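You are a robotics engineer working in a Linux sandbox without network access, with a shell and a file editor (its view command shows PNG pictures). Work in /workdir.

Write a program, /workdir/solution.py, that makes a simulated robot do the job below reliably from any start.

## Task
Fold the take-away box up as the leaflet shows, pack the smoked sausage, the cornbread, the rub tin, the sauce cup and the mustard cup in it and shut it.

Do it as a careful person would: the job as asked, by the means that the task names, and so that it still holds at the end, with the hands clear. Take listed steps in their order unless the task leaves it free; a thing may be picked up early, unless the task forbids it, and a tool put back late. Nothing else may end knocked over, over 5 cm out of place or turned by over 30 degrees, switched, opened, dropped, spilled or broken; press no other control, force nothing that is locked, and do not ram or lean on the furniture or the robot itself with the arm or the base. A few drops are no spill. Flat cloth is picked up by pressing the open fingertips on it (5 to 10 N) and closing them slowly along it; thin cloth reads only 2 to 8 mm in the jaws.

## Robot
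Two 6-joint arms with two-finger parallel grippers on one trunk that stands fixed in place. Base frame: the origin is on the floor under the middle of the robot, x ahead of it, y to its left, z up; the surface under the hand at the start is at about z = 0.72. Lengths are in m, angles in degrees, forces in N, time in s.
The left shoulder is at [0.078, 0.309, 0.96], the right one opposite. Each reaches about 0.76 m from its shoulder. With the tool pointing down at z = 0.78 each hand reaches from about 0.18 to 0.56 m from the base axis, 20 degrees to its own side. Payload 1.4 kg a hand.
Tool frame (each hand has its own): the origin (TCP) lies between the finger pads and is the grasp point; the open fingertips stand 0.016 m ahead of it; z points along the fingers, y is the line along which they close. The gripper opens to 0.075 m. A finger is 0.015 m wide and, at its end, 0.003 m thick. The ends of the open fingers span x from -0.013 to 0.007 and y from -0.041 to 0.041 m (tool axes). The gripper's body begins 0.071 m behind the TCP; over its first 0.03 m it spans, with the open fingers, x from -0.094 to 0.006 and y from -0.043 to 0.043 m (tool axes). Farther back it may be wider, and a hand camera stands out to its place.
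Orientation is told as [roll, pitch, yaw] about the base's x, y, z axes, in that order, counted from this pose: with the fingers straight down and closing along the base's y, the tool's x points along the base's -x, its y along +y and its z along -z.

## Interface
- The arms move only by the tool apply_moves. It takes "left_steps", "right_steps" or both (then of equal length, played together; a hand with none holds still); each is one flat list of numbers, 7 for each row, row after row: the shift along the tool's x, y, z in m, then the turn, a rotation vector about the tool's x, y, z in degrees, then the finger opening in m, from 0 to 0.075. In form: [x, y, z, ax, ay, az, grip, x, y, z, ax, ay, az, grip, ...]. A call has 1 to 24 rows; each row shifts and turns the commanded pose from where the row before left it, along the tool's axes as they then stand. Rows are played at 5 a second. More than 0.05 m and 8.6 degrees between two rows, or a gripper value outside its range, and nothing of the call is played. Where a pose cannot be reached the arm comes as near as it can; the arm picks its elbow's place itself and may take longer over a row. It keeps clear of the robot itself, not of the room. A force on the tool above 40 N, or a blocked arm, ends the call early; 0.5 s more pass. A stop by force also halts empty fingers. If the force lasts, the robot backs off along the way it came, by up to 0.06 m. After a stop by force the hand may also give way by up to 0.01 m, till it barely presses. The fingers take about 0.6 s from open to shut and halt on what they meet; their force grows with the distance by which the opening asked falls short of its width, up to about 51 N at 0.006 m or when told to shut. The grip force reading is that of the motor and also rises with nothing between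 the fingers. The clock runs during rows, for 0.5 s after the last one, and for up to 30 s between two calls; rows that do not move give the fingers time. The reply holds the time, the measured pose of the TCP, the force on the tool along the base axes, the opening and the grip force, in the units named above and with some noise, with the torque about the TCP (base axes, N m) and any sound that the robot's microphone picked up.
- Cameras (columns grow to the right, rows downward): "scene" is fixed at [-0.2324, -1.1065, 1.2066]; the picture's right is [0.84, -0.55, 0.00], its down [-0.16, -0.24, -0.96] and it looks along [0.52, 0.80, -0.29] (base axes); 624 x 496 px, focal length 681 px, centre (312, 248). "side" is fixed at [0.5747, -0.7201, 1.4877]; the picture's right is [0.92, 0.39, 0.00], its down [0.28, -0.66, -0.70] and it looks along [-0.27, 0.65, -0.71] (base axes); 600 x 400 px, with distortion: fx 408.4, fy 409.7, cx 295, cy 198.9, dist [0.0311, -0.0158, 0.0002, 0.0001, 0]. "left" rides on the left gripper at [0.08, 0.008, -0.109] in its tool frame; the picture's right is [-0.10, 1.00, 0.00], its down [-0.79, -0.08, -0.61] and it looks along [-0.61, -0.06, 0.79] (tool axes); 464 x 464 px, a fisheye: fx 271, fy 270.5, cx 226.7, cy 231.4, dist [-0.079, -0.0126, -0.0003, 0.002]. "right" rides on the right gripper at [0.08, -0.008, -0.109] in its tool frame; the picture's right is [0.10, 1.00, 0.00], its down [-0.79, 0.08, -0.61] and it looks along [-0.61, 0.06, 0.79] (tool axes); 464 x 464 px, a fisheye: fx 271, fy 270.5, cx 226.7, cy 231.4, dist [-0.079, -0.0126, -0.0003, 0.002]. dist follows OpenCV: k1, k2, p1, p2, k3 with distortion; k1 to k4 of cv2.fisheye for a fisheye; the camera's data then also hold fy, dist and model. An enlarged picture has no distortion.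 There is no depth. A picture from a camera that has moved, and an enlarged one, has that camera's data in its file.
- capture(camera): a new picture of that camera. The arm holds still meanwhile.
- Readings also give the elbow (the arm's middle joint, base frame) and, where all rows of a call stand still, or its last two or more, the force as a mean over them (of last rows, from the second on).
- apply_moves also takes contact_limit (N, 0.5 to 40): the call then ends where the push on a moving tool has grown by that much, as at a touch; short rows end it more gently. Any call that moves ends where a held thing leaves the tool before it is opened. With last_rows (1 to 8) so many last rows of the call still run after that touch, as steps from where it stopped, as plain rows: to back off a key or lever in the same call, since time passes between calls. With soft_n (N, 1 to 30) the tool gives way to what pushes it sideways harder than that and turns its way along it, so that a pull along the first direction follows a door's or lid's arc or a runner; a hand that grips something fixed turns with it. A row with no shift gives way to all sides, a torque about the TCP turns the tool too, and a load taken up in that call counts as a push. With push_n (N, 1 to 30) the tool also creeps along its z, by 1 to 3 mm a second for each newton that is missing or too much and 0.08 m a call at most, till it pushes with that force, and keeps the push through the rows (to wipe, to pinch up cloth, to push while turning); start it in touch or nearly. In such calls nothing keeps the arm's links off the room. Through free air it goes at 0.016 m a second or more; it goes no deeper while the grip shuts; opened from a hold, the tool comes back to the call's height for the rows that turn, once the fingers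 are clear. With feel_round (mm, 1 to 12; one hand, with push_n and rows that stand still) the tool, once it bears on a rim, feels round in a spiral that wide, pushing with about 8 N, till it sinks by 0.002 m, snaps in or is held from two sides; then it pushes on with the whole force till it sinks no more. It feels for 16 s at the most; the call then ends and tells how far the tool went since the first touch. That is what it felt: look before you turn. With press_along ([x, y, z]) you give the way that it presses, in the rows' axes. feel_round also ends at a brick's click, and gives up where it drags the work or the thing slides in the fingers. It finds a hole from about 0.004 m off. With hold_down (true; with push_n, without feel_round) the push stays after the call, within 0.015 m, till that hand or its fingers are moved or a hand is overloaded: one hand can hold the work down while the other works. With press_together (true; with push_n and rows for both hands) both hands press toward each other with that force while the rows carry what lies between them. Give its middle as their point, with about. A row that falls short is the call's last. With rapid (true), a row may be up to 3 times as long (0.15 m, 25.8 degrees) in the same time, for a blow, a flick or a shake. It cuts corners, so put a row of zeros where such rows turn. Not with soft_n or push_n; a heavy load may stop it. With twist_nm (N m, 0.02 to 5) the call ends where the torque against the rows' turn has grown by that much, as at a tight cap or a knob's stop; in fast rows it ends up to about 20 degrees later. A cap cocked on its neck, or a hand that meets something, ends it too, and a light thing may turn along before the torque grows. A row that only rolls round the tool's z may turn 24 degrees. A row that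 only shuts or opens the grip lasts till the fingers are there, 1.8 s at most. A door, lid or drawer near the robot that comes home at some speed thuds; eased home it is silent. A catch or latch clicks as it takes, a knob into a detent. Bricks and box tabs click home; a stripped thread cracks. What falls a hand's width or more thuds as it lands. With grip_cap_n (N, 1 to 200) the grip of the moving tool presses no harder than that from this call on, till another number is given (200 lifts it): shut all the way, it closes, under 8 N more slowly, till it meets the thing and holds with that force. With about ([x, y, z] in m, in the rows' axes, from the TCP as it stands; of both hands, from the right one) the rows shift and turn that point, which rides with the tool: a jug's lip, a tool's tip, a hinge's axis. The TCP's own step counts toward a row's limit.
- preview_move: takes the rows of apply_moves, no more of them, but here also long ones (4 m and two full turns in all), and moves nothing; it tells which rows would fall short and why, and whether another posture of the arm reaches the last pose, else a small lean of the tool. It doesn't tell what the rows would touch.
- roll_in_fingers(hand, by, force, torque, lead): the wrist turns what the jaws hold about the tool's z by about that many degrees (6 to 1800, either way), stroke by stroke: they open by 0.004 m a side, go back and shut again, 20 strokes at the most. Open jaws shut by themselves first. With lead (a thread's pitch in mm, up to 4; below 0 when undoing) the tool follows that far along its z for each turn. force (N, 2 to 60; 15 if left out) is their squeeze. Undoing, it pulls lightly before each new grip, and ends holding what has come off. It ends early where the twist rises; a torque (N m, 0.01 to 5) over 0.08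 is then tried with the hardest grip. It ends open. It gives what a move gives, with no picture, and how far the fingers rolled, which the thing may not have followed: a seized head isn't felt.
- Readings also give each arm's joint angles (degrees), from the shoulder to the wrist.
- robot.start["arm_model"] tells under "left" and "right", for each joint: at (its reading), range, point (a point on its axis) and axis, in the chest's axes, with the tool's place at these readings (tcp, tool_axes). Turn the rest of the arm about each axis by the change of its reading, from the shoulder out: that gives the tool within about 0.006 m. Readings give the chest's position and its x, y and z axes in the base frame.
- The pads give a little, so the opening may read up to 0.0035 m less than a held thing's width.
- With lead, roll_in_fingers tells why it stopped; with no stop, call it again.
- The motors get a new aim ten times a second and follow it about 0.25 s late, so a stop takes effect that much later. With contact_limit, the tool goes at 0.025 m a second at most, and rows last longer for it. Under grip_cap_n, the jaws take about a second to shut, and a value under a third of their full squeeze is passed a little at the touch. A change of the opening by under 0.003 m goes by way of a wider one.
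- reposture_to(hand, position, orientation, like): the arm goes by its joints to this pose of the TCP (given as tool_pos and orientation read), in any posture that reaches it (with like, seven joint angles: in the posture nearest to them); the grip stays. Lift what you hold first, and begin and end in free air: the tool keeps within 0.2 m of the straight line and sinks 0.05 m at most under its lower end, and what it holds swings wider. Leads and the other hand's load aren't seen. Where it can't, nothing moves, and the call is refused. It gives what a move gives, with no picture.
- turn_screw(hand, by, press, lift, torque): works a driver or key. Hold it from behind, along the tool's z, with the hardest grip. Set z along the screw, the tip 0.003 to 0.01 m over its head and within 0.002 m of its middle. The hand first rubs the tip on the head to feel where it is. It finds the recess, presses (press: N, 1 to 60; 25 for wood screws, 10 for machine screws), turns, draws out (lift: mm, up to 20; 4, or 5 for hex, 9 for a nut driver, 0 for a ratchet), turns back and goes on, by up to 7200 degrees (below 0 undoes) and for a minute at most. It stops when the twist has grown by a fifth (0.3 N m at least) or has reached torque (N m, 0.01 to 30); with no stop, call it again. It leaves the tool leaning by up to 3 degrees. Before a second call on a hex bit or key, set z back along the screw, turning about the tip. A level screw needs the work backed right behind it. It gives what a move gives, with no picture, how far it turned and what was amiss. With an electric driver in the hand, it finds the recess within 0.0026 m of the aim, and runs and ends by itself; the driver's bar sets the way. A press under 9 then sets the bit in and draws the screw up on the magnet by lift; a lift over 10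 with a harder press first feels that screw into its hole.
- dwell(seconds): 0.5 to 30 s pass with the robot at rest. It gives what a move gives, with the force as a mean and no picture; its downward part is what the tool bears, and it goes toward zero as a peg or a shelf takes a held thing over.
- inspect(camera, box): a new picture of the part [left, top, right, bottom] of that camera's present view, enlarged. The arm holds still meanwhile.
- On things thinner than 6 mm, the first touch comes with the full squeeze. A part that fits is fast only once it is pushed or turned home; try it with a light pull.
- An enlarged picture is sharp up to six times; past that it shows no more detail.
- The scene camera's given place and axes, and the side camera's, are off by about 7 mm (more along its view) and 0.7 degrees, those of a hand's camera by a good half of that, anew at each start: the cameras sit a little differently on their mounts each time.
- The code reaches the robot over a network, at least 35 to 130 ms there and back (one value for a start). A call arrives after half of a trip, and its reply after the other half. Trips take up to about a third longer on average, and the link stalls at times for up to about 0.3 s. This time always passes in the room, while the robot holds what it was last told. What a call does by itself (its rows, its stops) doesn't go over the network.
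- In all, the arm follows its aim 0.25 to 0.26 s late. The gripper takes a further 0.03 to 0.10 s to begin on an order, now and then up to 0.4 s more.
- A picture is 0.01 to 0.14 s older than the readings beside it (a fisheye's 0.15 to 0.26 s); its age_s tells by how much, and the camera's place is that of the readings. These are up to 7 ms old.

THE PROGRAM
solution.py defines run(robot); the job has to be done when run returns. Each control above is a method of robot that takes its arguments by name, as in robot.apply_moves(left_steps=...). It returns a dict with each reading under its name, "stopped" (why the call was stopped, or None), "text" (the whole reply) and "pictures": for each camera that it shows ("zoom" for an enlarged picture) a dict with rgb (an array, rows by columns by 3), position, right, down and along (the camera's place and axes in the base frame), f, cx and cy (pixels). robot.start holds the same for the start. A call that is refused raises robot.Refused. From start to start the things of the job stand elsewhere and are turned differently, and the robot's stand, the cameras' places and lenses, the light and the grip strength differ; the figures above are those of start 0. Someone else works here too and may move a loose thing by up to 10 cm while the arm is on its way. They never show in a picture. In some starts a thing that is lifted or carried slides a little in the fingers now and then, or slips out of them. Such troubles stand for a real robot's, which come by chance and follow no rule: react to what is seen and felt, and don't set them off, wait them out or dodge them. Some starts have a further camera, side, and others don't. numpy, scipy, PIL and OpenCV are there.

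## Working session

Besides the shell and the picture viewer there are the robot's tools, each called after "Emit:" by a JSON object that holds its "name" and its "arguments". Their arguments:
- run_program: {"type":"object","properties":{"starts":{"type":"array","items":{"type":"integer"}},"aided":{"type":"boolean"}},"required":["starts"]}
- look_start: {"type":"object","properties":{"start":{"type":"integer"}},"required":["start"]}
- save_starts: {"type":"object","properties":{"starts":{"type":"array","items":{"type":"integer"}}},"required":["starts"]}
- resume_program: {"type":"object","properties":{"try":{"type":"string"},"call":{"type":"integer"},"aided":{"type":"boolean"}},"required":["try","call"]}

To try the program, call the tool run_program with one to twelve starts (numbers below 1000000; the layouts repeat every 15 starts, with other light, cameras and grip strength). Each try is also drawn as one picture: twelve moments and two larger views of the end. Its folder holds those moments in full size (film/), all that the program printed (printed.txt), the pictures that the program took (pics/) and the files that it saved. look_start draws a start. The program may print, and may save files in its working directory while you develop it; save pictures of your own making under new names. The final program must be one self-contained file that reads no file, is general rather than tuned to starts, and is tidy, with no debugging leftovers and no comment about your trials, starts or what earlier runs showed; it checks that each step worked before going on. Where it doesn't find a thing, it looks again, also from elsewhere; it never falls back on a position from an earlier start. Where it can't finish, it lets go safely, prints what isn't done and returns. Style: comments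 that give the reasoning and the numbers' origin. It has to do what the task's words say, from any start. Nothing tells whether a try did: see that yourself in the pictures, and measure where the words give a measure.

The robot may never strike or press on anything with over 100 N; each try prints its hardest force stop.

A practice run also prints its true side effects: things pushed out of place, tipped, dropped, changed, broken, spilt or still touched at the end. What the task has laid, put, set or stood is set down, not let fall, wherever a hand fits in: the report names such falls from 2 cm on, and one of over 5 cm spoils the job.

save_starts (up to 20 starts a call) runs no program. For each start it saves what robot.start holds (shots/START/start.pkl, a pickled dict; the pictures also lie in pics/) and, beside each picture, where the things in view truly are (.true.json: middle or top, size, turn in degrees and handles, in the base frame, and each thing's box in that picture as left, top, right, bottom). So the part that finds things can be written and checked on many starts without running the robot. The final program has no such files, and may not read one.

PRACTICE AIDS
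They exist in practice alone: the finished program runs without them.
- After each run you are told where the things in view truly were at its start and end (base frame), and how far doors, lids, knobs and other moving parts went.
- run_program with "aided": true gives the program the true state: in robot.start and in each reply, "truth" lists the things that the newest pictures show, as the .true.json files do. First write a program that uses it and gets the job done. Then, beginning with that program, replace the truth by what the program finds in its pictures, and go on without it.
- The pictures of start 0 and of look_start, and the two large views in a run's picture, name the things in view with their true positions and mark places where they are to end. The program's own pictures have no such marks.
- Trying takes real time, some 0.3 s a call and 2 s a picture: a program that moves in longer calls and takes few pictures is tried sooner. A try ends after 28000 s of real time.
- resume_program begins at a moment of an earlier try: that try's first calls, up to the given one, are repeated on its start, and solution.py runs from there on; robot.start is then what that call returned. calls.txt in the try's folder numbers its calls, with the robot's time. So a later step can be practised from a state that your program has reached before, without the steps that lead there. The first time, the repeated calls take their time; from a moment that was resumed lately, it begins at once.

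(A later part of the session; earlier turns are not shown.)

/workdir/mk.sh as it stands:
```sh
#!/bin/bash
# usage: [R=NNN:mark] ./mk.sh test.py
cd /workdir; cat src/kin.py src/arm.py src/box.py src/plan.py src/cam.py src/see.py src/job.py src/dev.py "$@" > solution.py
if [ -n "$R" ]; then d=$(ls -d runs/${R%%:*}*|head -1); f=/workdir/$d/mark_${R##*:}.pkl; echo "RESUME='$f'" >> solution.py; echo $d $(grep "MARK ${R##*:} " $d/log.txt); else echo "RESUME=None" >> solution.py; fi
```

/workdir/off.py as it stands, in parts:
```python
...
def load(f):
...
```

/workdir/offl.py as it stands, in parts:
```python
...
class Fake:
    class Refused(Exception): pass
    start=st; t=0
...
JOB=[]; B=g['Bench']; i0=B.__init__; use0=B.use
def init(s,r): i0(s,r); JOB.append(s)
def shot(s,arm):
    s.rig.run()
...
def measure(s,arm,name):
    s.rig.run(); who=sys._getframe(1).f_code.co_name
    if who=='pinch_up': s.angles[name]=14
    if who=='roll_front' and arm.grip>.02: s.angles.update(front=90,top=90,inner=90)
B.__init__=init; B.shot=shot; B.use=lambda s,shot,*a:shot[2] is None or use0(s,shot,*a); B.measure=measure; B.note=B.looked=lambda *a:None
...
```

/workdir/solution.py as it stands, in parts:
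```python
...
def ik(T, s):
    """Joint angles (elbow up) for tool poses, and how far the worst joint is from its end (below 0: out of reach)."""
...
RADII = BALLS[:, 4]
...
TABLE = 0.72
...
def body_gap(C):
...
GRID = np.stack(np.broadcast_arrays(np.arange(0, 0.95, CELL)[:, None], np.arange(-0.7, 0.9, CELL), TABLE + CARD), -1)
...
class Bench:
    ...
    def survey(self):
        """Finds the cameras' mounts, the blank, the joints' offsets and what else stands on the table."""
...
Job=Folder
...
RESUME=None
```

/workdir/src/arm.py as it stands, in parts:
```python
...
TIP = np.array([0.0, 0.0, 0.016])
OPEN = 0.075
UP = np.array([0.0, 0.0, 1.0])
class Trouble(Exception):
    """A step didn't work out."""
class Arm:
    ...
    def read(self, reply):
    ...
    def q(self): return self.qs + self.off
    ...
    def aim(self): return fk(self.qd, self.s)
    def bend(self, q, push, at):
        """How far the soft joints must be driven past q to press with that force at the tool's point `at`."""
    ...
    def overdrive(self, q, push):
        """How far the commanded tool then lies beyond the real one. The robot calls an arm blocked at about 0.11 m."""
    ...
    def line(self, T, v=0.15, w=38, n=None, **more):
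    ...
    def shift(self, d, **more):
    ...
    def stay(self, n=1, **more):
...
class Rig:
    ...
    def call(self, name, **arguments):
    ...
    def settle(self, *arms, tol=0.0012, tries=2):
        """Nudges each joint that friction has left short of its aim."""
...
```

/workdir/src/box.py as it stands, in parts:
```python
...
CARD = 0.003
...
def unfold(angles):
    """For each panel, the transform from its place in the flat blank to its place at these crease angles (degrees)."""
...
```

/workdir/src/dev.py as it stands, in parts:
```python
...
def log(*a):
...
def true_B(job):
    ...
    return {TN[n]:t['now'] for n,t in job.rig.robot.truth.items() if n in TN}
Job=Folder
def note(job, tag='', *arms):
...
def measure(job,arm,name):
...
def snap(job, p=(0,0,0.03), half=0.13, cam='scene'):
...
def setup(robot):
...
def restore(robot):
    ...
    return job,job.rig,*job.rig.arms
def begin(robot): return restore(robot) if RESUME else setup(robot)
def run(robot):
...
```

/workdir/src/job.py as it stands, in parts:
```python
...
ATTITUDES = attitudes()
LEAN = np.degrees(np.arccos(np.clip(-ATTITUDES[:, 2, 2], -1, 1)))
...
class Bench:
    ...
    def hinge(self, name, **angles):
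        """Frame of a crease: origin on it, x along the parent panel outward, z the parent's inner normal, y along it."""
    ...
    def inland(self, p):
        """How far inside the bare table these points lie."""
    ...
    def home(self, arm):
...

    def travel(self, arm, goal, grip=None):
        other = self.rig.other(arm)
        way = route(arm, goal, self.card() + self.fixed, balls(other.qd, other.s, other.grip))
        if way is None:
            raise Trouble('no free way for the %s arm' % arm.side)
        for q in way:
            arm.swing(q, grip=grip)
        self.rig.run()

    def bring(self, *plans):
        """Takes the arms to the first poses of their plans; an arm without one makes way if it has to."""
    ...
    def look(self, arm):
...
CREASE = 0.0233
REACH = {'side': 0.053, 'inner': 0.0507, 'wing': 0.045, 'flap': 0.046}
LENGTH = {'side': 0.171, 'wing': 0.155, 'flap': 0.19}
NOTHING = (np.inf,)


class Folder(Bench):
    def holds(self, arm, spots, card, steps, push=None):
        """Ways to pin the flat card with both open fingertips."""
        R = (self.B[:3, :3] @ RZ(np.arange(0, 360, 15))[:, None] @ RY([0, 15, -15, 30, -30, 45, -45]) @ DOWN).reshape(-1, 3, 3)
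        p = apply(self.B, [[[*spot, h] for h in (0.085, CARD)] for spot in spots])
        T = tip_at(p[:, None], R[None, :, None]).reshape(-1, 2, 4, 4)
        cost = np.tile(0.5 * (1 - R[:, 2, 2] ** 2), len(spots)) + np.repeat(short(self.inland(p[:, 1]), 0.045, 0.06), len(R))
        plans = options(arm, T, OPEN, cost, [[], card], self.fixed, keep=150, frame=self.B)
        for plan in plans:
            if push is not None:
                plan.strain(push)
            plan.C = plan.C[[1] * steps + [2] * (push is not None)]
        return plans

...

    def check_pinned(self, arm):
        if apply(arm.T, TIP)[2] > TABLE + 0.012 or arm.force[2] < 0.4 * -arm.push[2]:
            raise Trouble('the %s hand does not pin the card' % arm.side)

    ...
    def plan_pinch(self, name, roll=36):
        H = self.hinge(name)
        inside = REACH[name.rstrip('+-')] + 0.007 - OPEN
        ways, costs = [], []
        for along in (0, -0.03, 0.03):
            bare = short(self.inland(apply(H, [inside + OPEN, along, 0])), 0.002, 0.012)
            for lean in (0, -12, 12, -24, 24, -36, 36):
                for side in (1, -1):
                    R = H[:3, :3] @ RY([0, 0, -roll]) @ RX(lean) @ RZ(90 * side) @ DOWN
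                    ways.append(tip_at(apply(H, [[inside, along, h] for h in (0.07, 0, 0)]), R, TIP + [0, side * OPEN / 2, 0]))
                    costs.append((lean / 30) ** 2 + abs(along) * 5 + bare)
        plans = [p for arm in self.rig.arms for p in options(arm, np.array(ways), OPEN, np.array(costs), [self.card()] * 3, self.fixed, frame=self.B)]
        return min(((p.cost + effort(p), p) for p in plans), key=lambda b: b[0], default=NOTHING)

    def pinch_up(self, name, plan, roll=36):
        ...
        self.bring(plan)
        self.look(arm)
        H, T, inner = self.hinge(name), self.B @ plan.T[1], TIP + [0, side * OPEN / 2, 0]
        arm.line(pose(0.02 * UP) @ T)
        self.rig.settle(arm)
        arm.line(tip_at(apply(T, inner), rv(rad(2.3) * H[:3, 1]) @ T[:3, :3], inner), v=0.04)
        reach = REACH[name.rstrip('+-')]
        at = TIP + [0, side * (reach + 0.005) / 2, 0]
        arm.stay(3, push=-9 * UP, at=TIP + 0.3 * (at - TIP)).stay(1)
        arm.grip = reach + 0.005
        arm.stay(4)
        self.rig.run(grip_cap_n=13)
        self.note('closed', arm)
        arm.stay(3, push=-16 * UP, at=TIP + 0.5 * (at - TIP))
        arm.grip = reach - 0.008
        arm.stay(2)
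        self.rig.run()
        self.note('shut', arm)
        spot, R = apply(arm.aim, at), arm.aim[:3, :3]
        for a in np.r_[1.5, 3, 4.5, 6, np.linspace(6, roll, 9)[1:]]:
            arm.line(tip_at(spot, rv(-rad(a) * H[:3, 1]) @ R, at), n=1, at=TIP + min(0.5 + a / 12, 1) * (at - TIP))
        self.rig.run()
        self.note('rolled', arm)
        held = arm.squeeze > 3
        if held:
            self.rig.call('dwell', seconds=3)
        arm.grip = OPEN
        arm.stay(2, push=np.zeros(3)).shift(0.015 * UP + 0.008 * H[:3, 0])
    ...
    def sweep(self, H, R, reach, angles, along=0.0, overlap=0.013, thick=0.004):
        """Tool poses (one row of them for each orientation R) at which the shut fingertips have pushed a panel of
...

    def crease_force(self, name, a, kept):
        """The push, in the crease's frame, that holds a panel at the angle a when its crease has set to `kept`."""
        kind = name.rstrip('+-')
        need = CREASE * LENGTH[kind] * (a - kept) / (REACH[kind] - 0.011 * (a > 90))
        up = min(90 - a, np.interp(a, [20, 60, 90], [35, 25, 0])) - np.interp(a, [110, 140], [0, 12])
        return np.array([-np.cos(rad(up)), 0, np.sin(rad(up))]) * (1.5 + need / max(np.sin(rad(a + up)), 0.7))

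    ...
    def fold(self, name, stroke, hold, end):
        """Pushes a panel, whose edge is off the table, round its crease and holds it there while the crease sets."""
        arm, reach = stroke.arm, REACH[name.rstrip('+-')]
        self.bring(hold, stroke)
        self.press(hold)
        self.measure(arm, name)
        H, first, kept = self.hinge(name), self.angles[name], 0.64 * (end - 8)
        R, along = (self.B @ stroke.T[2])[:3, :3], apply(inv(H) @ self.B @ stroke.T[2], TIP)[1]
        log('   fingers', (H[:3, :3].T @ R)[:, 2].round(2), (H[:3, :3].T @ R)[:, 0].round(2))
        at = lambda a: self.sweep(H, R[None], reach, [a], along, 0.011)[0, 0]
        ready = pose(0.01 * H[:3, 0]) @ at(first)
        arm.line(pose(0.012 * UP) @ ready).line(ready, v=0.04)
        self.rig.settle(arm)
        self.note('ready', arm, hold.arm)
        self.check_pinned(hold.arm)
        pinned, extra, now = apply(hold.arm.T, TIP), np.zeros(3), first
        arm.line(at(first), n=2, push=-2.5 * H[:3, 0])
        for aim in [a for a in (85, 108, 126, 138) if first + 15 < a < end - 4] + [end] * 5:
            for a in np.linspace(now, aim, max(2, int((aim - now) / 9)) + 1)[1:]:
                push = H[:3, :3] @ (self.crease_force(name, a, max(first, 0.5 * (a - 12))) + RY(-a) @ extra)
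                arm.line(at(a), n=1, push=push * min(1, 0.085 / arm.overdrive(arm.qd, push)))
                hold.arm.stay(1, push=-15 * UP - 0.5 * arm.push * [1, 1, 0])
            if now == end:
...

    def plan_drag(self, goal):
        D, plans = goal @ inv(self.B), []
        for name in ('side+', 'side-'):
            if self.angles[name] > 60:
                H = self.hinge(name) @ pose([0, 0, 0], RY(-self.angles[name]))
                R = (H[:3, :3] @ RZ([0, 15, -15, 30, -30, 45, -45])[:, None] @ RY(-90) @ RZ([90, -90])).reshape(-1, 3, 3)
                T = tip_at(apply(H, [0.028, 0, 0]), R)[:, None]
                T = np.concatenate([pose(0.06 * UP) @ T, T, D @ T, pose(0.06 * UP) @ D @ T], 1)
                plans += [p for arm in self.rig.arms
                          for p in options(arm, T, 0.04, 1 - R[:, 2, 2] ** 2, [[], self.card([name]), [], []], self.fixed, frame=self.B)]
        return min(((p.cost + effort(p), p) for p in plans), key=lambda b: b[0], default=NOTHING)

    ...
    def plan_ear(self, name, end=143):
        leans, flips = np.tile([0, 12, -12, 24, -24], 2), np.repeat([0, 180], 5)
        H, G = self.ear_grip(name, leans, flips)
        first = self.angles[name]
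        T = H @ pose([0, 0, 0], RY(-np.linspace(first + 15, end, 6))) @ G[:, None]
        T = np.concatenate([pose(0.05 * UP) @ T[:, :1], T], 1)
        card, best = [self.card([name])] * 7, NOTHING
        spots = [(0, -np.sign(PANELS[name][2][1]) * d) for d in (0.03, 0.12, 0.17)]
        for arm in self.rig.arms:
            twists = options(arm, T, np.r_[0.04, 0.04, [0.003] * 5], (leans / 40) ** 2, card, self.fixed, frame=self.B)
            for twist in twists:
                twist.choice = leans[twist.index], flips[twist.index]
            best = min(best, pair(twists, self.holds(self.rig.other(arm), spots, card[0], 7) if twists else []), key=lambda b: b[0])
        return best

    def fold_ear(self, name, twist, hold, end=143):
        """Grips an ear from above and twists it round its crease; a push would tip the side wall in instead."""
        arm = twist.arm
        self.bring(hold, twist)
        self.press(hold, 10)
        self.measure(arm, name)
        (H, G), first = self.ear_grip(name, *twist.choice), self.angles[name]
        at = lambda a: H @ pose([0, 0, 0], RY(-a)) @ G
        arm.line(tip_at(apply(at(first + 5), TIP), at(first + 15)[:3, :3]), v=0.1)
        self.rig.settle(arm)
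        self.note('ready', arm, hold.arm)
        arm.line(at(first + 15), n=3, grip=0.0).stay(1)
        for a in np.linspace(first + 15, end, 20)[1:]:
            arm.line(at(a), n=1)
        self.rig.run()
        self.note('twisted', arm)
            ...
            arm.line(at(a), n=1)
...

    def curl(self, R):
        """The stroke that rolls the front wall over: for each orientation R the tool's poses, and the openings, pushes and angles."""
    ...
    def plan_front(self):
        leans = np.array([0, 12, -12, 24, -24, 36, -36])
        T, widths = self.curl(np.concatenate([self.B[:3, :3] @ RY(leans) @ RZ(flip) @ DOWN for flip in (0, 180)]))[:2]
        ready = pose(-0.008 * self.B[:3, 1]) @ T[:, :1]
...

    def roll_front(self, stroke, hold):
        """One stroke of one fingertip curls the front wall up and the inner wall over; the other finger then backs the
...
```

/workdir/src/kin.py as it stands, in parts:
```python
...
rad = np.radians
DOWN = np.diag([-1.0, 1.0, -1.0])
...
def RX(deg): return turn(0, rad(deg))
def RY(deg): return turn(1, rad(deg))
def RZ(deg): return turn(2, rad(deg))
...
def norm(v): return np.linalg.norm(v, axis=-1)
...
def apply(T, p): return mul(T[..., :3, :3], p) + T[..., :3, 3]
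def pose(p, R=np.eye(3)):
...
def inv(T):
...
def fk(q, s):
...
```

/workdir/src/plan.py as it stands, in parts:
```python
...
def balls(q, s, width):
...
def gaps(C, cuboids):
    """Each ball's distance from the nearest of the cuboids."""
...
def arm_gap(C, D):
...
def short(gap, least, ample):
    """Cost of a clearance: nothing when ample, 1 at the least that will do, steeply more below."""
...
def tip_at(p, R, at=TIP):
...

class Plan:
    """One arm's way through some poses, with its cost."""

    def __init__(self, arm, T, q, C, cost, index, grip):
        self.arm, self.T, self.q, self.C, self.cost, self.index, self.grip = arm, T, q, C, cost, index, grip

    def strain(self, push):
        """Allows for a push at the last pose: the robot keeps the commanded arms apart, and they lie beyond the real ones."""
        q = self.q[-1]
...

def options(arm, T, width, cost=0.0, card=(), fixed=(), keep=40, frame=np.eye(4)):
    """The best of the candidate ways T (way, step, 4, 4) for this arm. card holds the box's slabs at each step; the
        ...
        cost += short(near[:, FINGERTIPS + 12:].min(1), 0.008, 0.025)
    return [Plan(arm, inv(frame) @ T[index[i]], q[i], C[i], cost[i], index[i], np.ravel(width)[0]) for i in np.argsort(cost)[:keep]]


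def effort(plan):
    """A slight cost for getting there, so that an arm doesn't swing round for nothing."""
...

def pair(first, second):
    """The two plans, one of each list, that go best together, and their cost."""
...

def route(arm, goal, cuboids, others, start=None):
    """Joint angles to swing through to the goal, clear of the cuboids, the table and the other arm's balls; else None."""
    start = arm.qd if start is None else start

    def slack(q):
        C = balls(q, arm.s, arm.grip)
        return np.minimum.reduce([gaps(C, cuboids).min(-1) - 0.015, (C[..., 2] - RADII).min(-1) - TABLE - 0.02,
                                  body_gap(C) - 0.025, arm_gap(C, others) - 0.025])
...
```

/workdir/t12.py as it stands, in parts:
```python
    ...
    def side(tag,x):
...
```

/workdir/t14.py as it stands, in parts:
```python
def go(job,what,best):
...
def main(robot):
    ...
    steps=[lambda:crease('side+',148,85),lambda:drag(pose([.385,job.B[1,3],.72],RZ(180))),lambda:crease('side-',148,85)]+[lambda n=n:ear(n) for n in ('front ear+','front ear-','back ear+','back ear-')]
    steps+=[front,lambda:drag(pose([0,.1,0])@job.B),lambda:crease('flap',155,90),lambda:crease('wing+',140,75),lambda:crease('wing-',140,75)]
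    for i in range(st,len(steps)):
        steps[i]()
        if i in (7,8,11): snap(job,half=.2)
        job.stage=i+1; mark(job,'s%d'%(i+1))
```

View /workdir/tmp/a.png

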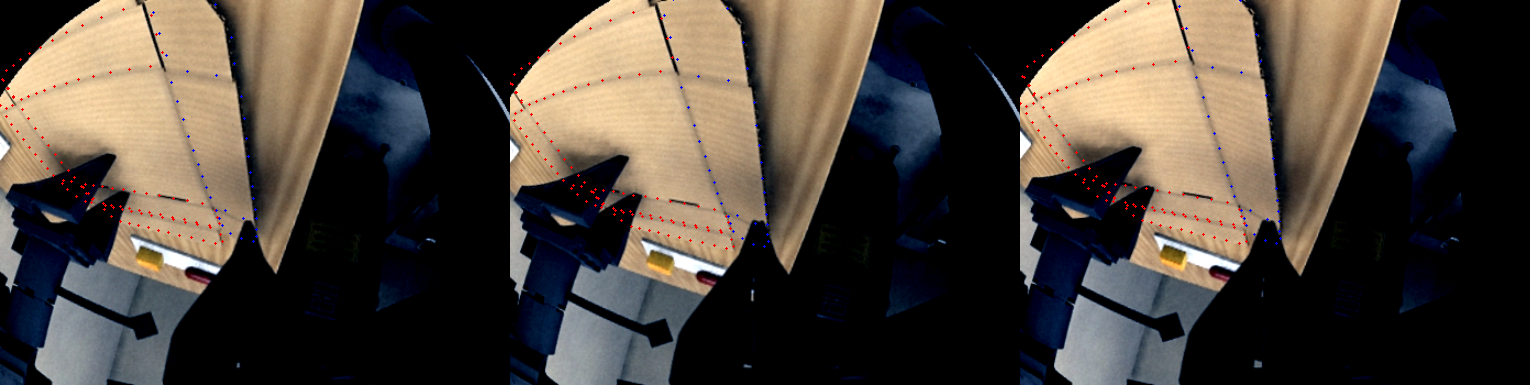

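View /workdir/tmp/b.png

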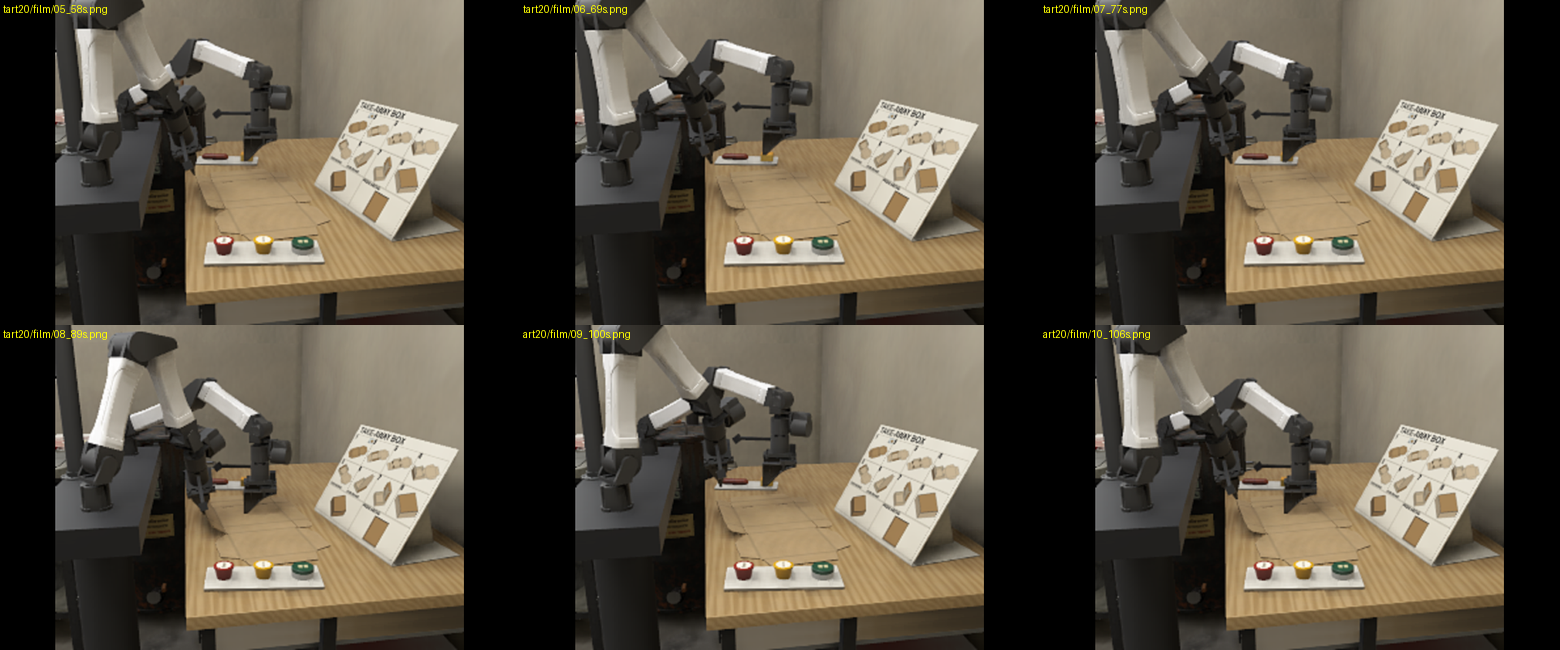

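```bash
cd /workdir
python3 - <<'E'
def sub(f,a,b,n=1):
    s=open(f).read(); assert a in s,(f,a); open(f,'w').write(s.replace(a,b,n))
def between(f,a,b,new):
    s=open(f).read(); i=s.index(a); j=s.index(b,i); open(f,'w').write(s[:i]+new+s[j:])
J='src/job.py'; P='src/plan.py'
between(P,"class Plan:","def options(",'''class Plan:
    """One arm's way through some poses T (box frame), with the arm's balls C at each, and its cost."""

    def __init__(self, arm, T, q, C, cost, index, grip):
        self.arm, self.T, self.q, self.C, self.cost, self.index, self.grip = arm, T, q, C, cost, index, grip


''')
sub(P,"keep=40, frame=np.eye(4)):","keep=40, frame=np.eye(4), pushes=None):")
between(P,"    return [Plan(arm, inv(frame)","def effort(",'''    plans = [Plan(arm, inv(frame) @ T[index[i]], q[i], C[i], cost[i], index[i], np.ravel(width)[0]) for i in np.argsort(cost)[:keep]]
    for plan in plans if pushes is not None else ():
        # The robot keeps the commanded arms apart, and under a push they lie beyond the real ones.
        driven = np.array([q + arm.bend(q, push, TIP) for q, push in zip(plan.q, pushes)])
        plan.C = np.r_[plan.C, balls(driven, arm.s, width)]
        plan.cost += short(0.11 - norm(fk(driven, arm.s)[:, :3, 3] - fk(plan.q, arm.s)[:, :3, 3]).max(), 0.015, 0.05)
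    return plans


''')
between(P,"def pair(","def route(",'''def alone(plans):
    return min(((plan.cost + effort(plan), plan) for plan in plans), key=lambda best: best[0], default=(np.inf,))


def pair(first, second):
    """The cost, and the plan of the first list and the one of the second, whose arm stands still, that go best together."""
    best = (np.inf,)
    if first and second:
        D = np.array([b.C[-3::2] for b in second])
        costs = np.array([b.cost + effort(b) for b in second])
        for a in sorted(first, key=lambda plan: plan.cost):
            hope = np.flatnonzero(a.cost + effort(a) + costs < best[0])
            if len(hope):
                near = arm_gap(a.C[::-1][:12, None, None], D[hope]).min((0, 2))
                total = a.cost + effort(a) + costs[hope] + short(near, 0.02, 0.05)
                if total.min() < best[0]:
                    best = (total.min(), a, second[hope[total.argmin()]])
    return best


''')
sub(P,"def route(arm, goal, cuboids, others, start=None):","def route(arm, goal, cuboids, others, margin=0.015):")
sub(P,"    start = arm.qd if start is None else start\n","    start = arm.qd\n")
sub(P,"gaps(C, cuboids).min(-1) - 0.015,","gaps(C, cuboids).min(-1) - margin,")
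between(J,"    def holds(","    def check_pinned",'''    def holds(self, arm, spots, card, widths=(OPEN,)):
        """Ways to pin the flat card with the fingertips."""
        R = (self.B[:3, :3] @ RZ(np.arange(0, 360, 15))[:, None] @ RY([0, 15, -15, 30, -30, 45, -45]) @ DOWN).reshape(-1, 3, 3)
        p = apply(self.B, [[[*spot, h] for h in (0.085, CARD)] for spot in spots])
        T = tip_at(p[:, None], R[None, :, None]).reshape(-1, 2, 4, 4)
        cost = np.tile(0.5 * (1 - R[:, 2, 2] ** 2), len(spots)) + np.repeat(short(self.inland(p[:, 1]), 0.04, 0.055), len(R))
        return [plan for width in widths for plan in
                options(arm, T, width, cost + 3 * (OPEN - width), [[], card], self.fixed, 250, self.B, [0 * UP, -PIN * UP])]

    def press(self, plan):
        self.look(plan.arm)
        T = self.B @ plan.T[1]
        plan.arm.line(pose(0.01 * UP) @ T).line(T, v=0.04).stay(2, push=-3 * UP, at=TIP).stay(3, push=-PIN * UP)

''')
sub(J,"NOTHING = (np.inf,)","NOTHING = (np.inf,)\nPIN = 12")
sub(J,"        return min(((p.cost + effort(p), p) for p in plans), key=lambda b: b[0], default=NOTHING)","        return alone(plans)",2)
between(J,"        arm.stay(3, push=-9 * UP","        for a in np.r_[1.5",'''        arm.stay(3, push=-7 * UP, at=TIP + 0.3 * (at - TIP))
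        self.rig.run(grip_cap_n=13)
        arm.stay(1, grip=reach + 0.005)
        self.rig.run()
        self.note('closed', arm)
        # From here on the aim is where the hand has got to, so that only the planned push bears on the card.
        spot, R = apply(arm.T, at), arm.T[:3, :3]
        arm.line(tip_at(spot, R, at), n=3, push=-14 * UP, at=TIP + 0.5 * (at - TIP))
        self.rig.run()
        arm.stay(1, grip=reach - 0.008)
        self.rig.run()
        self.note('shut', arm)
''')
between(J,"    def crease_force(","    def plan_drag(",'''    def crease_force(self, name, a):
        """The push, in the crease's frame, that brings a panel to the angle a. Up to 120 degrees it is level or rises,
        for a tip that is pressed down slides toward the crease; what more is needed beyond that comes from above."""
        kind = name.rstrip('+-')
        moment = lambda a: CREASE * LENGTH[kind] * (a - max(self.angles[name], 0.5 * (a - 12)))
        lever, level = REACH[kind] - 0.011 * (a > 70), min(a, 120)
        up = rad(np.interp(a, [20, 60, 90], [35, 25, 0]))
        push = np.array([-np.cos(up), 0, np.sin(up)]) * (1 + moment(level) / lever / max(np.sin(rad(level) + up), 0.7))
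        # Past 137 degrees a side wall's ears meet the flat end walls and are bent back, which takes 4 N more.
        return push - UP * np.interp(a, [120, 150], [0, moment(150) / lever - 2]) - UP * np.interp(a, [135, 150], [0, 4 * (kind == 'side')])

    def plan_fold(self, name, end):
        H, reach = self.hinge(name), REACH[name.rstrip('+-')]
        angles = np.linspace(max(self.angles[name], 12), end, 6)
        local = H[:3, :3].T @ ATTITUDES
        # The flank that meets the edge mustn't overhang it: the fingers' backs slope by 14 degrees, their webs by 45.
        overhang = np.degrees(np.arctan2(local[:, 0, 2], -local[:, 2, 2])) + 14 * np.abs(local[:, 0, 1]) + 45 * np.maximum(local[:, 0, 0], 0)
        use = overhang < 20
        R, cost = ATTITUDES[use], (LEAN[use] / 40) ** 2 + np.maximum(overhang[use] + 5, 0) / 25
        card = [self.card(**{name: a}) for a in angles[[0, 0, *range(6)]]]
        spots = apply(inv(self.B) @ H, [(-d, y, 0) for d in (0.1, 0.14) for y in (-0.045, 0, 0.045)])[:, :2]
        pushes = [0 * UP] * 2 + [1.2 * H[:3, :3] @ self.crease_force(name, a) for a in angles]
        best = NOTHING
        for arm in self.rig.arms:
            strokes = []
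            for along in (0, 0.035, -0.035):
                T = self.sweep(H, R, reach, angles, along, 0.011)
                ready = pose(0.01 * H[:3, 0]) @ T[:, :1]
                T = np.concatenate([pose(0.075 * UP) @ ready, ready, T], 1)
                strokes += options(arm, T, 0.0, cost + abs(along) * 8, card, self.fixed, 20, self.B, pushes)
            if strokes and min(p.cost for p in strokes) < best[0]:
                best = min(best, pair(strokes, self.holds(self.rig.other(arm), spots, card[-1] + card[0])), key=lambda b: b[0])
        return best

    def approach(self, arm, T):
        """Comes down to a pose near the table, setting the joints right while the tips are still free."""
        arm.line(pose(0.015 * UP) @ T)
        self.rig.settle(arm)
        arm.line(T, v=0.04)

    def fold(self, name, stroke, hold, end):
        """Pushes a panel, whose edge is off the table, round its crease and holds it there while the crease sets."""
        arm, reach = stroke.arm, REACH[name.rstrip('+-')]
        self.bring(hold, stroke)
        self.press(hold)
        self.measure(arm, name)
        H, first, kept = self.hinge(name), self.angles[name], 0.61 * (end - 8)
        R, along = (self.B @ stroke.T[2])[:3, :3], apply(inv(H) @ self.B @ stroke.T[2], TIP)[1]
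        log('   fingers', (H[:3, :3].T @ R)[:, 2].round(2), (H[:3, :3].T @ R)[:, 0].round(2))
        at = lambda angles: self.sweep(H, R[None], reach, angles, along, 0.011)[0]
        self.approach(arm, pose(0.01 * H[:3, 0]) @ at([first])[0])
        self.rig.run()
        self.note('ready', arm, hold.arm)
        self.check_pinned(hold.arm)
        pinned, extra = apply(hold.arm.T, TIP), np.zeros(3)

        def push_to(angles):
            """Plays a part of the stroke and tells the angle that the tip has then brought the panel to."""
            for a, T in zip(angles, at(angles)):
                push = H[:3, :3] @ (self.crease_force(name, a) + extra)
                arm.line(T, n=1, push=push * min(1, 0.09 / arm.overdrive(arm.qd, push)))
            self.rig.run()
            slid = (apply(hold.arm.T, TIP) - pinned) * [1, 1, 0]
            A = np.arange(20, 181.0)
            tips, tip = apply(inv(H) @ at(A), TIP), apply(inv(H), apply(arm.T, TIP) - slid)
            felt = np.interp(np.arctan2(tip[2], tip[0]) % (2 * np.pi), np.arctan2(tips[:, 2], tips[:, 0]) % (2 * np.pi), A)
            self.note('aim %d felt %.0f r %.0f extra %s slid %.0f' % (angles[-1], felt, norm(tip[::2]) * 1e3, extra.round(1)[::2], norm(slid) * 1e3), arm)
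            if norm(slid) > 0.015 or not reach - 0.03 < norm(tip[::2]) < reach + 0.012 or felt > 175:
                raise Trouble('the %s does not follow the finger' % name)
            return felt

        arm.line(at([first])[0], n=2, push=-2 * H[:3, 0])
        felt = push_to(np.linspace(first, 115, 2 + int((115 - first) / 9))[1:])
        # Arm and crease together give about 6 degrees to a newton.
        for _ in range(3):
            if felt < 112:
                extra[0] -= min((122 - felt) / 6, 2.5)
                felt = push_to([115, 115])
        felt = push_to(np.linspace(115, end, 6)[1:])
        for _ in range(4):
            extra += np.clip((end - felt) / 4, -1.5, 2.5) * np.array([-0.4, 0, -0.9])
            felt = push_to([end] * 4)
        A = np.linspace(end, kept - 12, 6)[1:]
        for a, T in zip(A, at(A)):
            arm.line(T, n=1, push=H[:3, :3] @ self.crease_force(name, a) * np.clip((a - kept) / 80, 0, 0.6))
        arm.shift(0.06 * UP + 0.01 * H[:3, 0])
        self.rig.run()
        self.lift(hold)
        self.angles[name] = kept
        self.measure(arm, name)
        self.measure(hold.arm, name)

''')
sub(J,"spots, card[0], 7) if twists","spots, card[0]) if twists")
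sub(J,"self.press(hold, 10)","self.press(hold)")
between(J,"        T, widths = self.curl(np.concatenate","    def roll_front",'''        T, widths, forces, _ = self.curl(np.concatenate([self.B[:3, :3] @ RY(leans) @ RZ(flip) @ DOWN for flip in (0, 180)]))
        ready = pose(-0.008 * self.B[:3, 1]) @ T[:, :1]
        ways = np.concatenate([pose(0.07 * UP) @ ready, ready, T[:, ::3]], 1)
        card, best = [self.card(('front', 'top', 'inner'))] * 10, NOTHING
        for arm in self.rig.arms:
            strokes = options(arm, ways, np.r_[0, 0, widths[::3]], np.tile((leans / 40) ** 2, 2), card, self.fixed, 40, self.B, [0 * UP] * 2 + forces[::3])
            holds = self.holds(self.rig.other(arm), [(x, y) for x in (0, 0.03, -0.03) for y in (0.035, 0.06)], card[0], (OPEN, 0.03)) if strokes else []
            best = min(best, pair(strokes, holds), key=lambda b: b[0])
        return best

''')
sub(J,"""        arm.line(pose(0.012 * UP) @ ready).line(ready, v=0.04)
        self.rig.settle(arm)
        self.note('ready', arm, hold.arm)
        arm.line(T[0]""","""        self.approach(arm, ready)
        self.rig.run()
        self.note('ready', arm, hold.arm)
        arm.line(T[0]""")
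sub(J,"""    def travel(self, arm, goal, grip=None):
        other = self.rig.other(arm)
        way = route(arm, goal, self.card() + self.fixed, balls(other.qd, other.s, other.grip))""","""    def travel(self, arm, goal, grip=None, margin=0.015):
        other = self.rig.other(arm)
        way = route(arm, goal, self.card() + self.fixed, balls(other.qd, other.s, other.grip), margin)""")
sub('src/dev.py',"def begin(robot): return restore(robot) if RESUME else setup(robot)","def begin(robot): return restore(robot) if robot.start['t']>1 else setup(robot)")
sub('src/dev.py',"Job=Folder","Job=Packer")
sub('mk.sh',"src/job.py","src/job.py src/late.py")
E
cat > src/late.py <<'E'


# ---------------------------------------------------------------- the lid, and packing

LID = 0.168
# Width between the jaws, height, length, and place in the box: two rows with room for the fingers between them.
GOODS = {'smoked sausage': (0.022, 0.022, 0.1, (-0.028, -0.035)), 'cornbread': (0.046, 0.027, 0.046, (0.055, -0.03)),
         'rub tin': (0.049, 0.022, 0.049, (0, 0.033)), 'sauce cup': (0.044, 0.028, 0.044, (0.056, 0.033)),
         'mustard cup': (0.044, 0.028, 0.044, (-0.056, 0.033))}
BOARD = 0.728


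class Packer(Folder):
    def lid_holds(self, arm, card):
        return self.holds(arm, [(x, y) for x in (0, 0.03, -0.03) for y in (-0.03, 0)], card, (OPEN, 0.03))

    def flap_poses(self, R, totals):
        """Tool poses that hold the flap while back wall and lid together turn by these angles."""
        flap = lambda total: self.B @ unfold({**self.angles, 'back': total / 2, 'lid': total / 2})['flap']
        return np.array([flap(total) for total in totals]) @ tip_at(np.array([0, 0.33, CARD / 2]), R)[..., None, :, :]

    def plan_raise(self, total=52):
        R = (RZ([0, 15, -15, 30, -30])[:, None] @ RX(90) @ RZ([0, 180])).reshape(-1, 3, 3)
        T = self.flap_poses(R, np.linspace(0, total, 4))
        T = np.concatenate([pose(0.06 * UP) @ T[:, :1], T], 1)
        card, best = [self.card(['flap'], back=a / 2, lid=a / 2) for a in np.r_[0, np.linspace(0, total, 4)]], NOTHING
        for arm in self.rig.arms:
            lifts = options(arm, T, np.r_[0.04, 0.04, [0.003] * 3], 1 - R[:, 1, 2] ** 2, card, self.fixed, frame=self.B)
            for lift in lifts:
                lift.choice = R[lift.index]
            best = min(best, pair(lifts, self.lid_holds(self.rig.other(arm), card[0]) if lifts else []), key=lambda b: b[0])
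        return best

    def raise_lid(self, lift, hold, total=52):
        """Lifts the lid by its standing flap, far enough for a finger to get behind it afterwards."""
        arm = lift.arm
        self.bring(hold, lift)
        self.press(hold)
        self.look(arm)
        T = self.flap_poses(lift.choice, np.linspace(0, total, 13))
        arm.line(T[0], v=0.1)
        self.rig.settle(arm)
        arm.stay(1, grip=0.0)
        for U in T[1:]:
            arm.line(U, n=1)
        self.rig.run()
        self.note('raised', arm)
        self.rig.call('dwell', seconds=3)
        for U in T[-2:4:-1]:
            arm.line(U, n=1)
        arm.stay(1, grip=0.04).shift(-0.05 * arm.aim[:3, 2])
        self.rig.run()
        self.lift(hold)
        self.measure(arm, 'lid')

    def lid_poses(self, R, states):
        return np.concatenate([self.sweep(self.hinge('lid', back=back), R, LID, [lid], overlap=0.03) for back, lid in states], 1)

    def lid_states(self, end, n):
        first = np.array([self.angles['back'], self.angles['lid']])
        return np.linspace(first, np.maximum(first, end), n)

    def plan_swing(self, end, hold):
        states, local = self.lid_states(end, 7), self.B[:3, :3].T @ ATTITUDES
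        overhang = np.degrees(np.arctan2(local[:, 1, 2], -local[:, 2, 2])) + 14 * np.abs(local[:, 1, 1]) + 45 * np.maximum(local[:, 1, 0], 0)
        use = overhang < 10
        T = self.lid_poses(ATTITUDES[use], states)
        ready = pose(0.025 * self.B[:3, 1]) @ T[:, :1]
        T = np.concatenate([pose(0.07 * UP) @ ready, ready, T], 1)
        card, best = [self.card(back=back, lid=lid) for back, lid in states[[0, 0, *range(7)]]], NOTHING
        for arm in self.rig.arms:
            strokes = options(arm, T, 0.0, (LEAN[use] / 40) ** 2 + np.maximum(overhang[use] + 15, 0) / 25, card, self.fixed, frame=self.B)
            both = pair(strokes, self.lid_holds(self.rig.other(arm), card[-1])) if hold and strokes else alone(strokes)
            best = min(best, both, key=lambda b: b[0])
        return best

    def swing_lid(self, end, stroke, hold=None):
        """Pushes back wall and lid up and over from behind, to the crease angles `end`."""
        arm, ahead = stroke.arm, -self.B[:3, 1]
        self.bring(*filter(None, (hold, stroke)))
        if hold:
            self.press(hold)
        self.measure(arm, 'lid')
        states = self.lid_states(end, 25)
        (T,) = self.lid_poses((self.B @ stroke.T[2])[None, :3, :3], states)
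        arm.line(pose(-0.025 * ahead) @ T[0])
        self.rig.settle(arm)
        arm.line(T[0], v=0.05)
        for i, (U, state) in enumerate(zip(T, states)):
            a = rad(state.sum())
            arm.line(U, n=1, push=1.5 * (ahead * np.sin(a) + UP * np.cos(a)))
            if i % 4 == 0 or i > 20:
                self.rig.run(); self.note('%s' % state.round(), arm)
                if i in (20, 24) and not hold: snap(self, (0, 0, .05), .13)
        if not hold:
            arm.stay(3, push=-6 * UP + 2 * ahead)
            self.rig.run(); self.note('pressed', arm)
        self.rig.call('dwell', seconds=6); self.note('held', arm)
        if hold:
            for U in T[-2:8:-2]:
                arm.line(U, n=1, push=0 * UP)
            arm.shift(0.06 * UP - 0.02 * ahead)
            self.rig.run()
            self.lift(hold)
        else:
            arm.stay(3, push=0 * UP).shift(0.03 * UP, v=0.03).shift(0.1 * UP)
        self.measure(arm, 'lid')

    def plan_pack(self, name, where, yaw):
        width, height, length, place = GOODS[name]
        spins = np.arange(0, 360, {'smoked sausage': 180, 'cornbread': 90}.get(name, 15))
        sunk = max(0.003, height - 0.02)
        ways, costs = [], []
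        for lean in (0, 12, -12, 24, -24, 36, -36):
            for flip in (0, 180):
                pick = tip_at(np.array([*where, BOARD + sunk]), RZ(yaw + spins) @ RY(lean) @ DOWN)
                put = np.broadcast_to(self.B @ tip_at(np.array([*place, CARD + sunk]), RZ(flip) @ RY(lean) @ DOWN), pick.shape)
                ways += list(np.stack([pose(0.09 * UP) @ pick, pick, put, pose(0.1 * UP) @ put], 1))
                costs += [(lean / 30) ** 2] * len(spins)
        ways, others = np.array(ways), [c for n, c in self.goods.items() if n != name]
        plans = []
        for arm in self.rig.arms:
            picks = {p.index: p for p in options(arm, ways[:, :2], OPEN, np.array(costs), [self.card() + others] * 2, self.fixed[:1], 400)}
            for put in options(arm, ways[:, :1:-1], width + 0.01, 0.0, [self.card(['floor']) + others] * 2, self.fixed[:1], 400, self.B):
                if put.index in picks:
                    pick = picks[put.index]
                    pick.put, pick.cost = put, pick.cost + put.cost + 0.1 * np.abs(pick.q[0] - put.q[0]).max()
                    plans.append(pick)
        return alone(plans)

    def pack(self, name, pick):
        arm, put, (width, height, length, place) = pick.arm, pick.put, GOODS[name]
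        self.bring(pick)
        self.approach(arm, pick.T[1])
        self.rig.run(grip_cap_n=15)
        arm.stay(1, grip=0.0).line(pick.T[0], v=0.12)
        self.rig.run(); self.note('picked ' + name, arm)
        other = self.rig.other(arm)
        if arm_gap(put.C, balls(other.qd, other.s, other.grip)).min() < 0.05:
            self.travel(other, self.home(other))
        self.travel(arm, put.q[0], margin=0.05)
        self.look(arm)
        self.approach(arm, self.B @ put.T[1])
        self.rig.run(); self.note('down', arm)
        arm.stay(1, grip=width + 0.01).line(self.B @ put.T[0], v=0.12)
        self.rig.run(grip_cap_n=200)
        self.goods[name] = (self.B @ pose([*place, CARD + height / 2]), np.array([length, width, height]) / 2)
E
python3 - <<'E'
s=open('/workdir/t14.py').read().replace("148,85","154,85")
s=s.replace("    for i in range(st,len(steps)):","""    def pack(n):
        rig.run(); snap(job,(0,0,0),.3); T=rig.robot.truth
        job.__dict__.setdefault('goods',{}); D=job.B@inv(true_B(job)); at=lambda n:apply(D,T[n]['centre'])
        for k,g in GOODS.items():
            if k not in job.goods: job.goods[k]=(pose(at(k),RZ(T[k]['yaw'])),np.array([g[2],g[0],g[1]])/2)
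        job.pack(n,*go(job,n,job.plan_pack(n,at(n)[:2],T[n]['yaw'])))
    steps+=[lambda:job.raise_lid(*go(job,'raise',job.plan_raise())),lambda:job.swing_lid((75,45),*go(job,'swing',job.plan_swing((75,45),True)))]
    steps+=[lambda n=n:pack(n) for n in GOODS]+[lambda:job.swing_lid((90,90),*go(job,'shut',job.plan_swing((90,90),False)))]
    for i in range(st,len(steps)):""").replace("if i in (7,8,11)","if i in (7,11,13,18,19)")
open('/workdir/t14.py','w').write(s)
s=open('/workdir/offl.py').read()
s=s.replace("    if who=='roll_front'","    if who=='raise_lid': s.angles.update(back=10,lid=10)\n    if who=='swing_lid' and s.angles['back']>5 and sys._getframe(1).f_locals.get('T') is not None: s.angles.update(back=42,lid=22)\n    if who=='roll_front'")
s=s.replace("class Refused(Exception): pass","class Refused(Exception): pass").replace("def init(s,r): i0(s,r); JOB.append(s)","def init(s,r): i0(s,r); JOB.append(s)\ng['true_B']=lambda job:job.B")
open('/workdir/offl.py','w').write(s)
E
R=041_start22:s7 ./mk.sh t14.py; python3 offl.py runs/037_start22/survey.pkl 2>&1| grep -v fingers | tail -40
```

```text
runs/041_start22 MARK s7 266
PLAN pinch side+ 0.25 [('l', 0.16)]
PLAN fold side+ 3.06 [('r', 1.97), ('l', 0.47)]
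PLAN drag 0.07 [('r', 0.0)]
PLAN pinch side- 0.51 [('r', 0.39)]
PLAN fold side- 26.57 [('l', 25.79), ('r', 0.31)]
PLAN front ear+ 0.29 [('l', 0.07), ('r', 0.03)]
PLAN front ear- 0.32 [('l', 0.09), ('r', 0.0)]
PLAN back ear+ 0.19 [('r', 0.0), ('l', 0.06)]
PLAN back ear- 0.35 [('r', 0.09), ('l', 0.06)]
PLAN pinch inner 1.89 [('l', 1.78)]
PLAN front 2.05 [('l', 0.1), ('r', 1.05)]
PLAN drag 0.14 [('l', 0.0)]
PLAN pinch flap 0.06 [('r', 0.0)]
PLAN fold flap 1.04 [('r', 0.55), ('l', 0.17)]
PLAN fold flap 0.56 [('r', 0.37), ('l', 0.17)]
PLAN fold flap 0.56 [('r', 0.37), ('l', 0.17)]
Traceback (most recent call last):
  File "/workdir/offl.py", line 29, in <module>
    t=time.time(); F=Fake(); g['main'](F); print('cpu %.1f sim %.0f'%(time.time()-t,F.t))
                             ~~~~~~~~~^^^
  File "<string>", line 1486, in main
  File "<string>", line 1476, in <lambda>
  File "<string>", line 1468, in crease
Trouble: no fold flap
```

```bash
cd /workdir && sed -i "s/crease('flap',155,90)/crease('flap',160,88)/" t14.py && R=041_start22:s7 ./mk.sh t14.py && cat > place.py <<'E'
# cost of plans vs. box placement (no obstacles). usage: from place import *
import os,pickle,time,sys,numpy as np
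_st=pickle.load(open('/workdir/runs/037_start22/survey.pkl','rb'))[0]
os.chdir('/tmp'); _n=__name__; exec(open('/workdir/solution.py').read()); log=print
class _R: start=_st
def make(x,y,yaw,**ang):
    j=Job(_R); j.B=pose([x,y,.72],RZ(yaw)); j.bare=np.ones(GRID.shape[:2]); j.angles.update(ang); j.goods={}
    for a in j.rig.arms: a.qd=j.home(a)
    return j
def why(j,p,card=None):
    a=p.arm; C=p.C[:len(p.q)]; T=fk(p.q,a.s)
    return '%s c%.1f room%.0f body%.0f tab%.0f z%s x%s'%(a.side[0],p.cost,np.degrees(ik(T,a.s)[1].min()),body_gap(C).min()*1e3,(C[...,2]-RADII-TABLE)[:,4:].min()*1e3,T[-1,:3,2].round(1),T[-1,:3,0].round(1))
SIDES={'side+':90,'side-':90}
EARS={**SIDES,**{e+s:82 for e in('front ear','back ear') for s in'+-'}}
FRONT={**EARS,'front':90,'top':90,'inner':90,'front ear+':90,'front ear-':90}
ALL={**FRONT,'flap':95,'wing+':82,'wing-':82}
E
cat > tmp/p1.py <<'E'
import sys; sys.path.insert(0,'/workdir')
from place import *
for name,xs in (('side-',(.33,.36,.39,.42)),('side+',(.39,.43,.47,.51,.55))):
  for x in xs:
    for y,yaw in ((0,180),(.1,180),(.1,200),(0.1,160)):
        j=make(x,y,yaw,**({'side+':90,'side-':18} if name=='side-' else {'side+':18})); t=time.time(); b=j.plan_fold(name,154)
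        print(name,x,y,yaw,'%.1f'%b[0],*[why(j,p) for p in b[1:2]],*['hold %.1f'%p.cost for p in b[2:]],'%.1fs'%(time.time()-t))
E
python3 tmp/p1.py
```

```text
runs/041_start22 MARK s7 266
side- 0.33 0 180 12.8 r c11.7 room12 body198 tab18 z[-0.2  0.4 -0.9] x[-0.5  0.8  0.4] hold 0.5 1.6s
side- 0.33 0.1 180 4.0 l c3.2 room19 body139 tab21 z[-0.1 -0.4 -0.9] x[-1.   0.   0.1] hold 0.5 1.3s
side- 0.33 0.1 200 1.6 l c1.3 room27 body137 tab18 z[-0.1 -0.4 -0.9] x[-0.9 -0.4  0.3] hold 0.0 3.1s
side- 0.33 0.1 160 5.8 r c5.5 room9 body163 tab18 z[-0.2  0.4 -0.9] x[-0.7  0.6  0.4] hold 0.0 2.2s
side- 0.36 0 180 18.3 l c18.0 room12 body161 tab17 z[-0.  -0.6 -0.8] x[-1.  -0.2  0.2] hold 0.0 1.3s
side- 0.36 0.1 180 11.0 l c9.6 room18 body216 tab18 z[-0.1 -0.4 -0.9] x[-0.5 -0.8  0.4] hold 0.5 0.6s
side- 0.36 0.1 200 1.7 l c1.4 room18 body166 tab18 z[-0.1 -0.4 -0.9] x[-0.9 -0.4  0.3] hold 0.0 1.1s
side- 0.36 0.1 160 15.1 r c14.9 room13 body154 tab19 z[ 0.   0.4 -0.9] x[-0.9  0.5  0.2] hold 0.0 1.4s
side- 0.39 0 180 26.2 l c25.5 room8 body234 tab6 z[ 0.  -0.6 -0.8] x[-0.5 -0.7  0.5] hold 0.3 0.8s
side- 0.39 0.1 180 20.0 l c18.0 room4 body215 tab16 z[-0.  -0.7 -0.7] x[-0.7  0.5 -0.5] hold 0.6 0.7s
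side- 0.39 0.1 200 4.6 l c3.8 room11 body229 tab18 z[-0.1 -0.4 -0.9] x[-0.5 -0.8  0.4] hold 0.0 0.6s
side- 0.39 0.1 160 22.3 r c22.0 room13 body198 tab12 z[ 0.   0.6 -0.8] x[-0.7  0.6  0.4] hold 0.0 0.5s
side- 0.42 0 180 39.7 r c39.2 room4 body193 tab21 z[ 0.2  0.5 -0.8] x[-1.   0.3 -0.1] hold 0.0 0.6s
side- 0.42 0.1 180 28.3 l c27.6 room17 body193 tab21 z[ 0.2 -0.5 -0.8] x[-1.  -0.3 -0.1] hold 0.0 0.5s
side- 0.42 0.1 200 14.9 l c14.5 room13 body216 tab19 z[ 0.1 -0.4 -0.9] x[-0.7 -0.7  0.2] hold 0.0 0.5s
side- 0.42 0.1 160 35.3 r c35.1 room13 body176 tab18 z[ 0.2  0.5 -0.8] x[-1.   0.1 -0.2] hold 0.0 0.4s
side+ 0.39 0 180 23.0 l c22.3 room26 body-0 tab21 z[ 0.  -0.6 -0.8] x[ 0.   0.8 -0.6] hold 0.1 5.5s
side+ 0.39 0.1 180 20.2 l c19.5 room11 body5 tab19 z[-0.1 -0.4 -0.9] x[ 0.  -0.9  0.4] hold 0.2 1.3s
side+ 0.39 0.1 200 3.3 r c2.9 room38 body22 tab21 z[-0.   0.6 -0.8] x[-0.  -0.8 -0.6] hold 0.0 7.2s
side+ 0.39 0.1 160 2.5 l c2.0 room22 body27 tab18 z[-0.1 -0.4 -0.9] x[ 0.  -0.9  0.4] hold 0.2 1.3s
side+ 0.43 0 180 2.6 r c1.7 room38 body23 tab22 z[ 0.2  0.4 -0.9] x[ 0.  -0.9 -0.4] hold 0.5 15.5s
side+ 0.43 0.1 180 2.5 r c1.6 room61 body23 tab22 z[ 0.2  0.4 -0.9] x[ 0.  -0.9 -0.4] hold 0.0 8.6s
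side+ 0.43 0.1 200 1.9 r c1.5 room38 body39 tab20 z[ 0.2  0.5 -0.8] x[ 0.1 -0.8 -0.5] hold 0.0 6.8s
side+ 0.43 0.1 160 1.5 l c1.0 room14 body42 tab18 z[ 0.2 -0.3 -0.9] x[-0.  -0.9  0.3] hold 0.1 6.5s
side+ 0.47 0 180 1.9 r c0.8 room59 body31 tab19 z[ 0.4 -0.  -0.9] x[ 0.2 -1.   0.1] hold 0.1 11.6s
side+ 0.47 0.1 180 1.4 r c0.7 room63 body34 tab20 z[ 0.3  0.3 -0.9] x[ 0.3 -0.9 -0.2] hold 0.1 8.4s
side+ 0.47 0.1 200 1.4 r c0.9 room15 body40 tab20 z[ 0.2  0.4 -0.9] x[ 0.9 -0.5 -0. ] hold 0.0 8.4s
side+ 0.47 0.1 160 1.8 l c1.0 room26 body87 tab18 z[ 0.2 -0.3 -0.9] x[-0.3 -0.9  0.3] hold 0.5 8.3s
side+ 0.51 0 180 2.0 r c0.6 room15 body45 tab18 z[ 0.4 -0.2 -0.9] x[ 0.8 -0.5  0.4] hold 0.7 5.1s
side+ 0.51 0.1 180 1.2 r c0.6 room17 body47 tab19 z[ 0.3  0.3 -0.9] x[ 0.8 -0.5  0.1] hold 0.1 5.3s
side+ 0.51 0.1 200 1.3 r c0.4 room19 body53 tab18 z[ 0.4  0.1 -0.9] x[ 0.8 -0.5  0.3] hold 0.5 6.1s
side+ 0.51 0.1 160 2.2 r c1.2 room19 body44 tab19 z[ 0.3  0.3 -0.9] x[ 0.8 -0.5  0.1] hold 0.3 5.5s
side+ 0.55 0 180 3.8 l c0.8 room19 body94 tab20 z[ 0.2 -0.3 -0.9] x[ 0.7  0.7 -0.1] hold 2.4 2.7s
side+ 0.55 0.1 180 1.8 r c0.6 room30 body86 tab19 z[ 0.4  0.1 -0.9] x[ 0.7 -0.7  0.2] hold 0.6 2.8s
side+ 0.55 0.1 200 1.5 r c0.7 room12 body100 tab18 z[ 0.4  0.1 -0.9] x[ 0.8 -0.5  0.3] hold 0.2 3.8s
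side+ 0.55 0.1 160 3.7 r c1.6 room14 body92 tab21 z[ 0.2  0.4 -0.9] x[ 0.9 -0.5 -0. ] hold 1.6 2.7s
```

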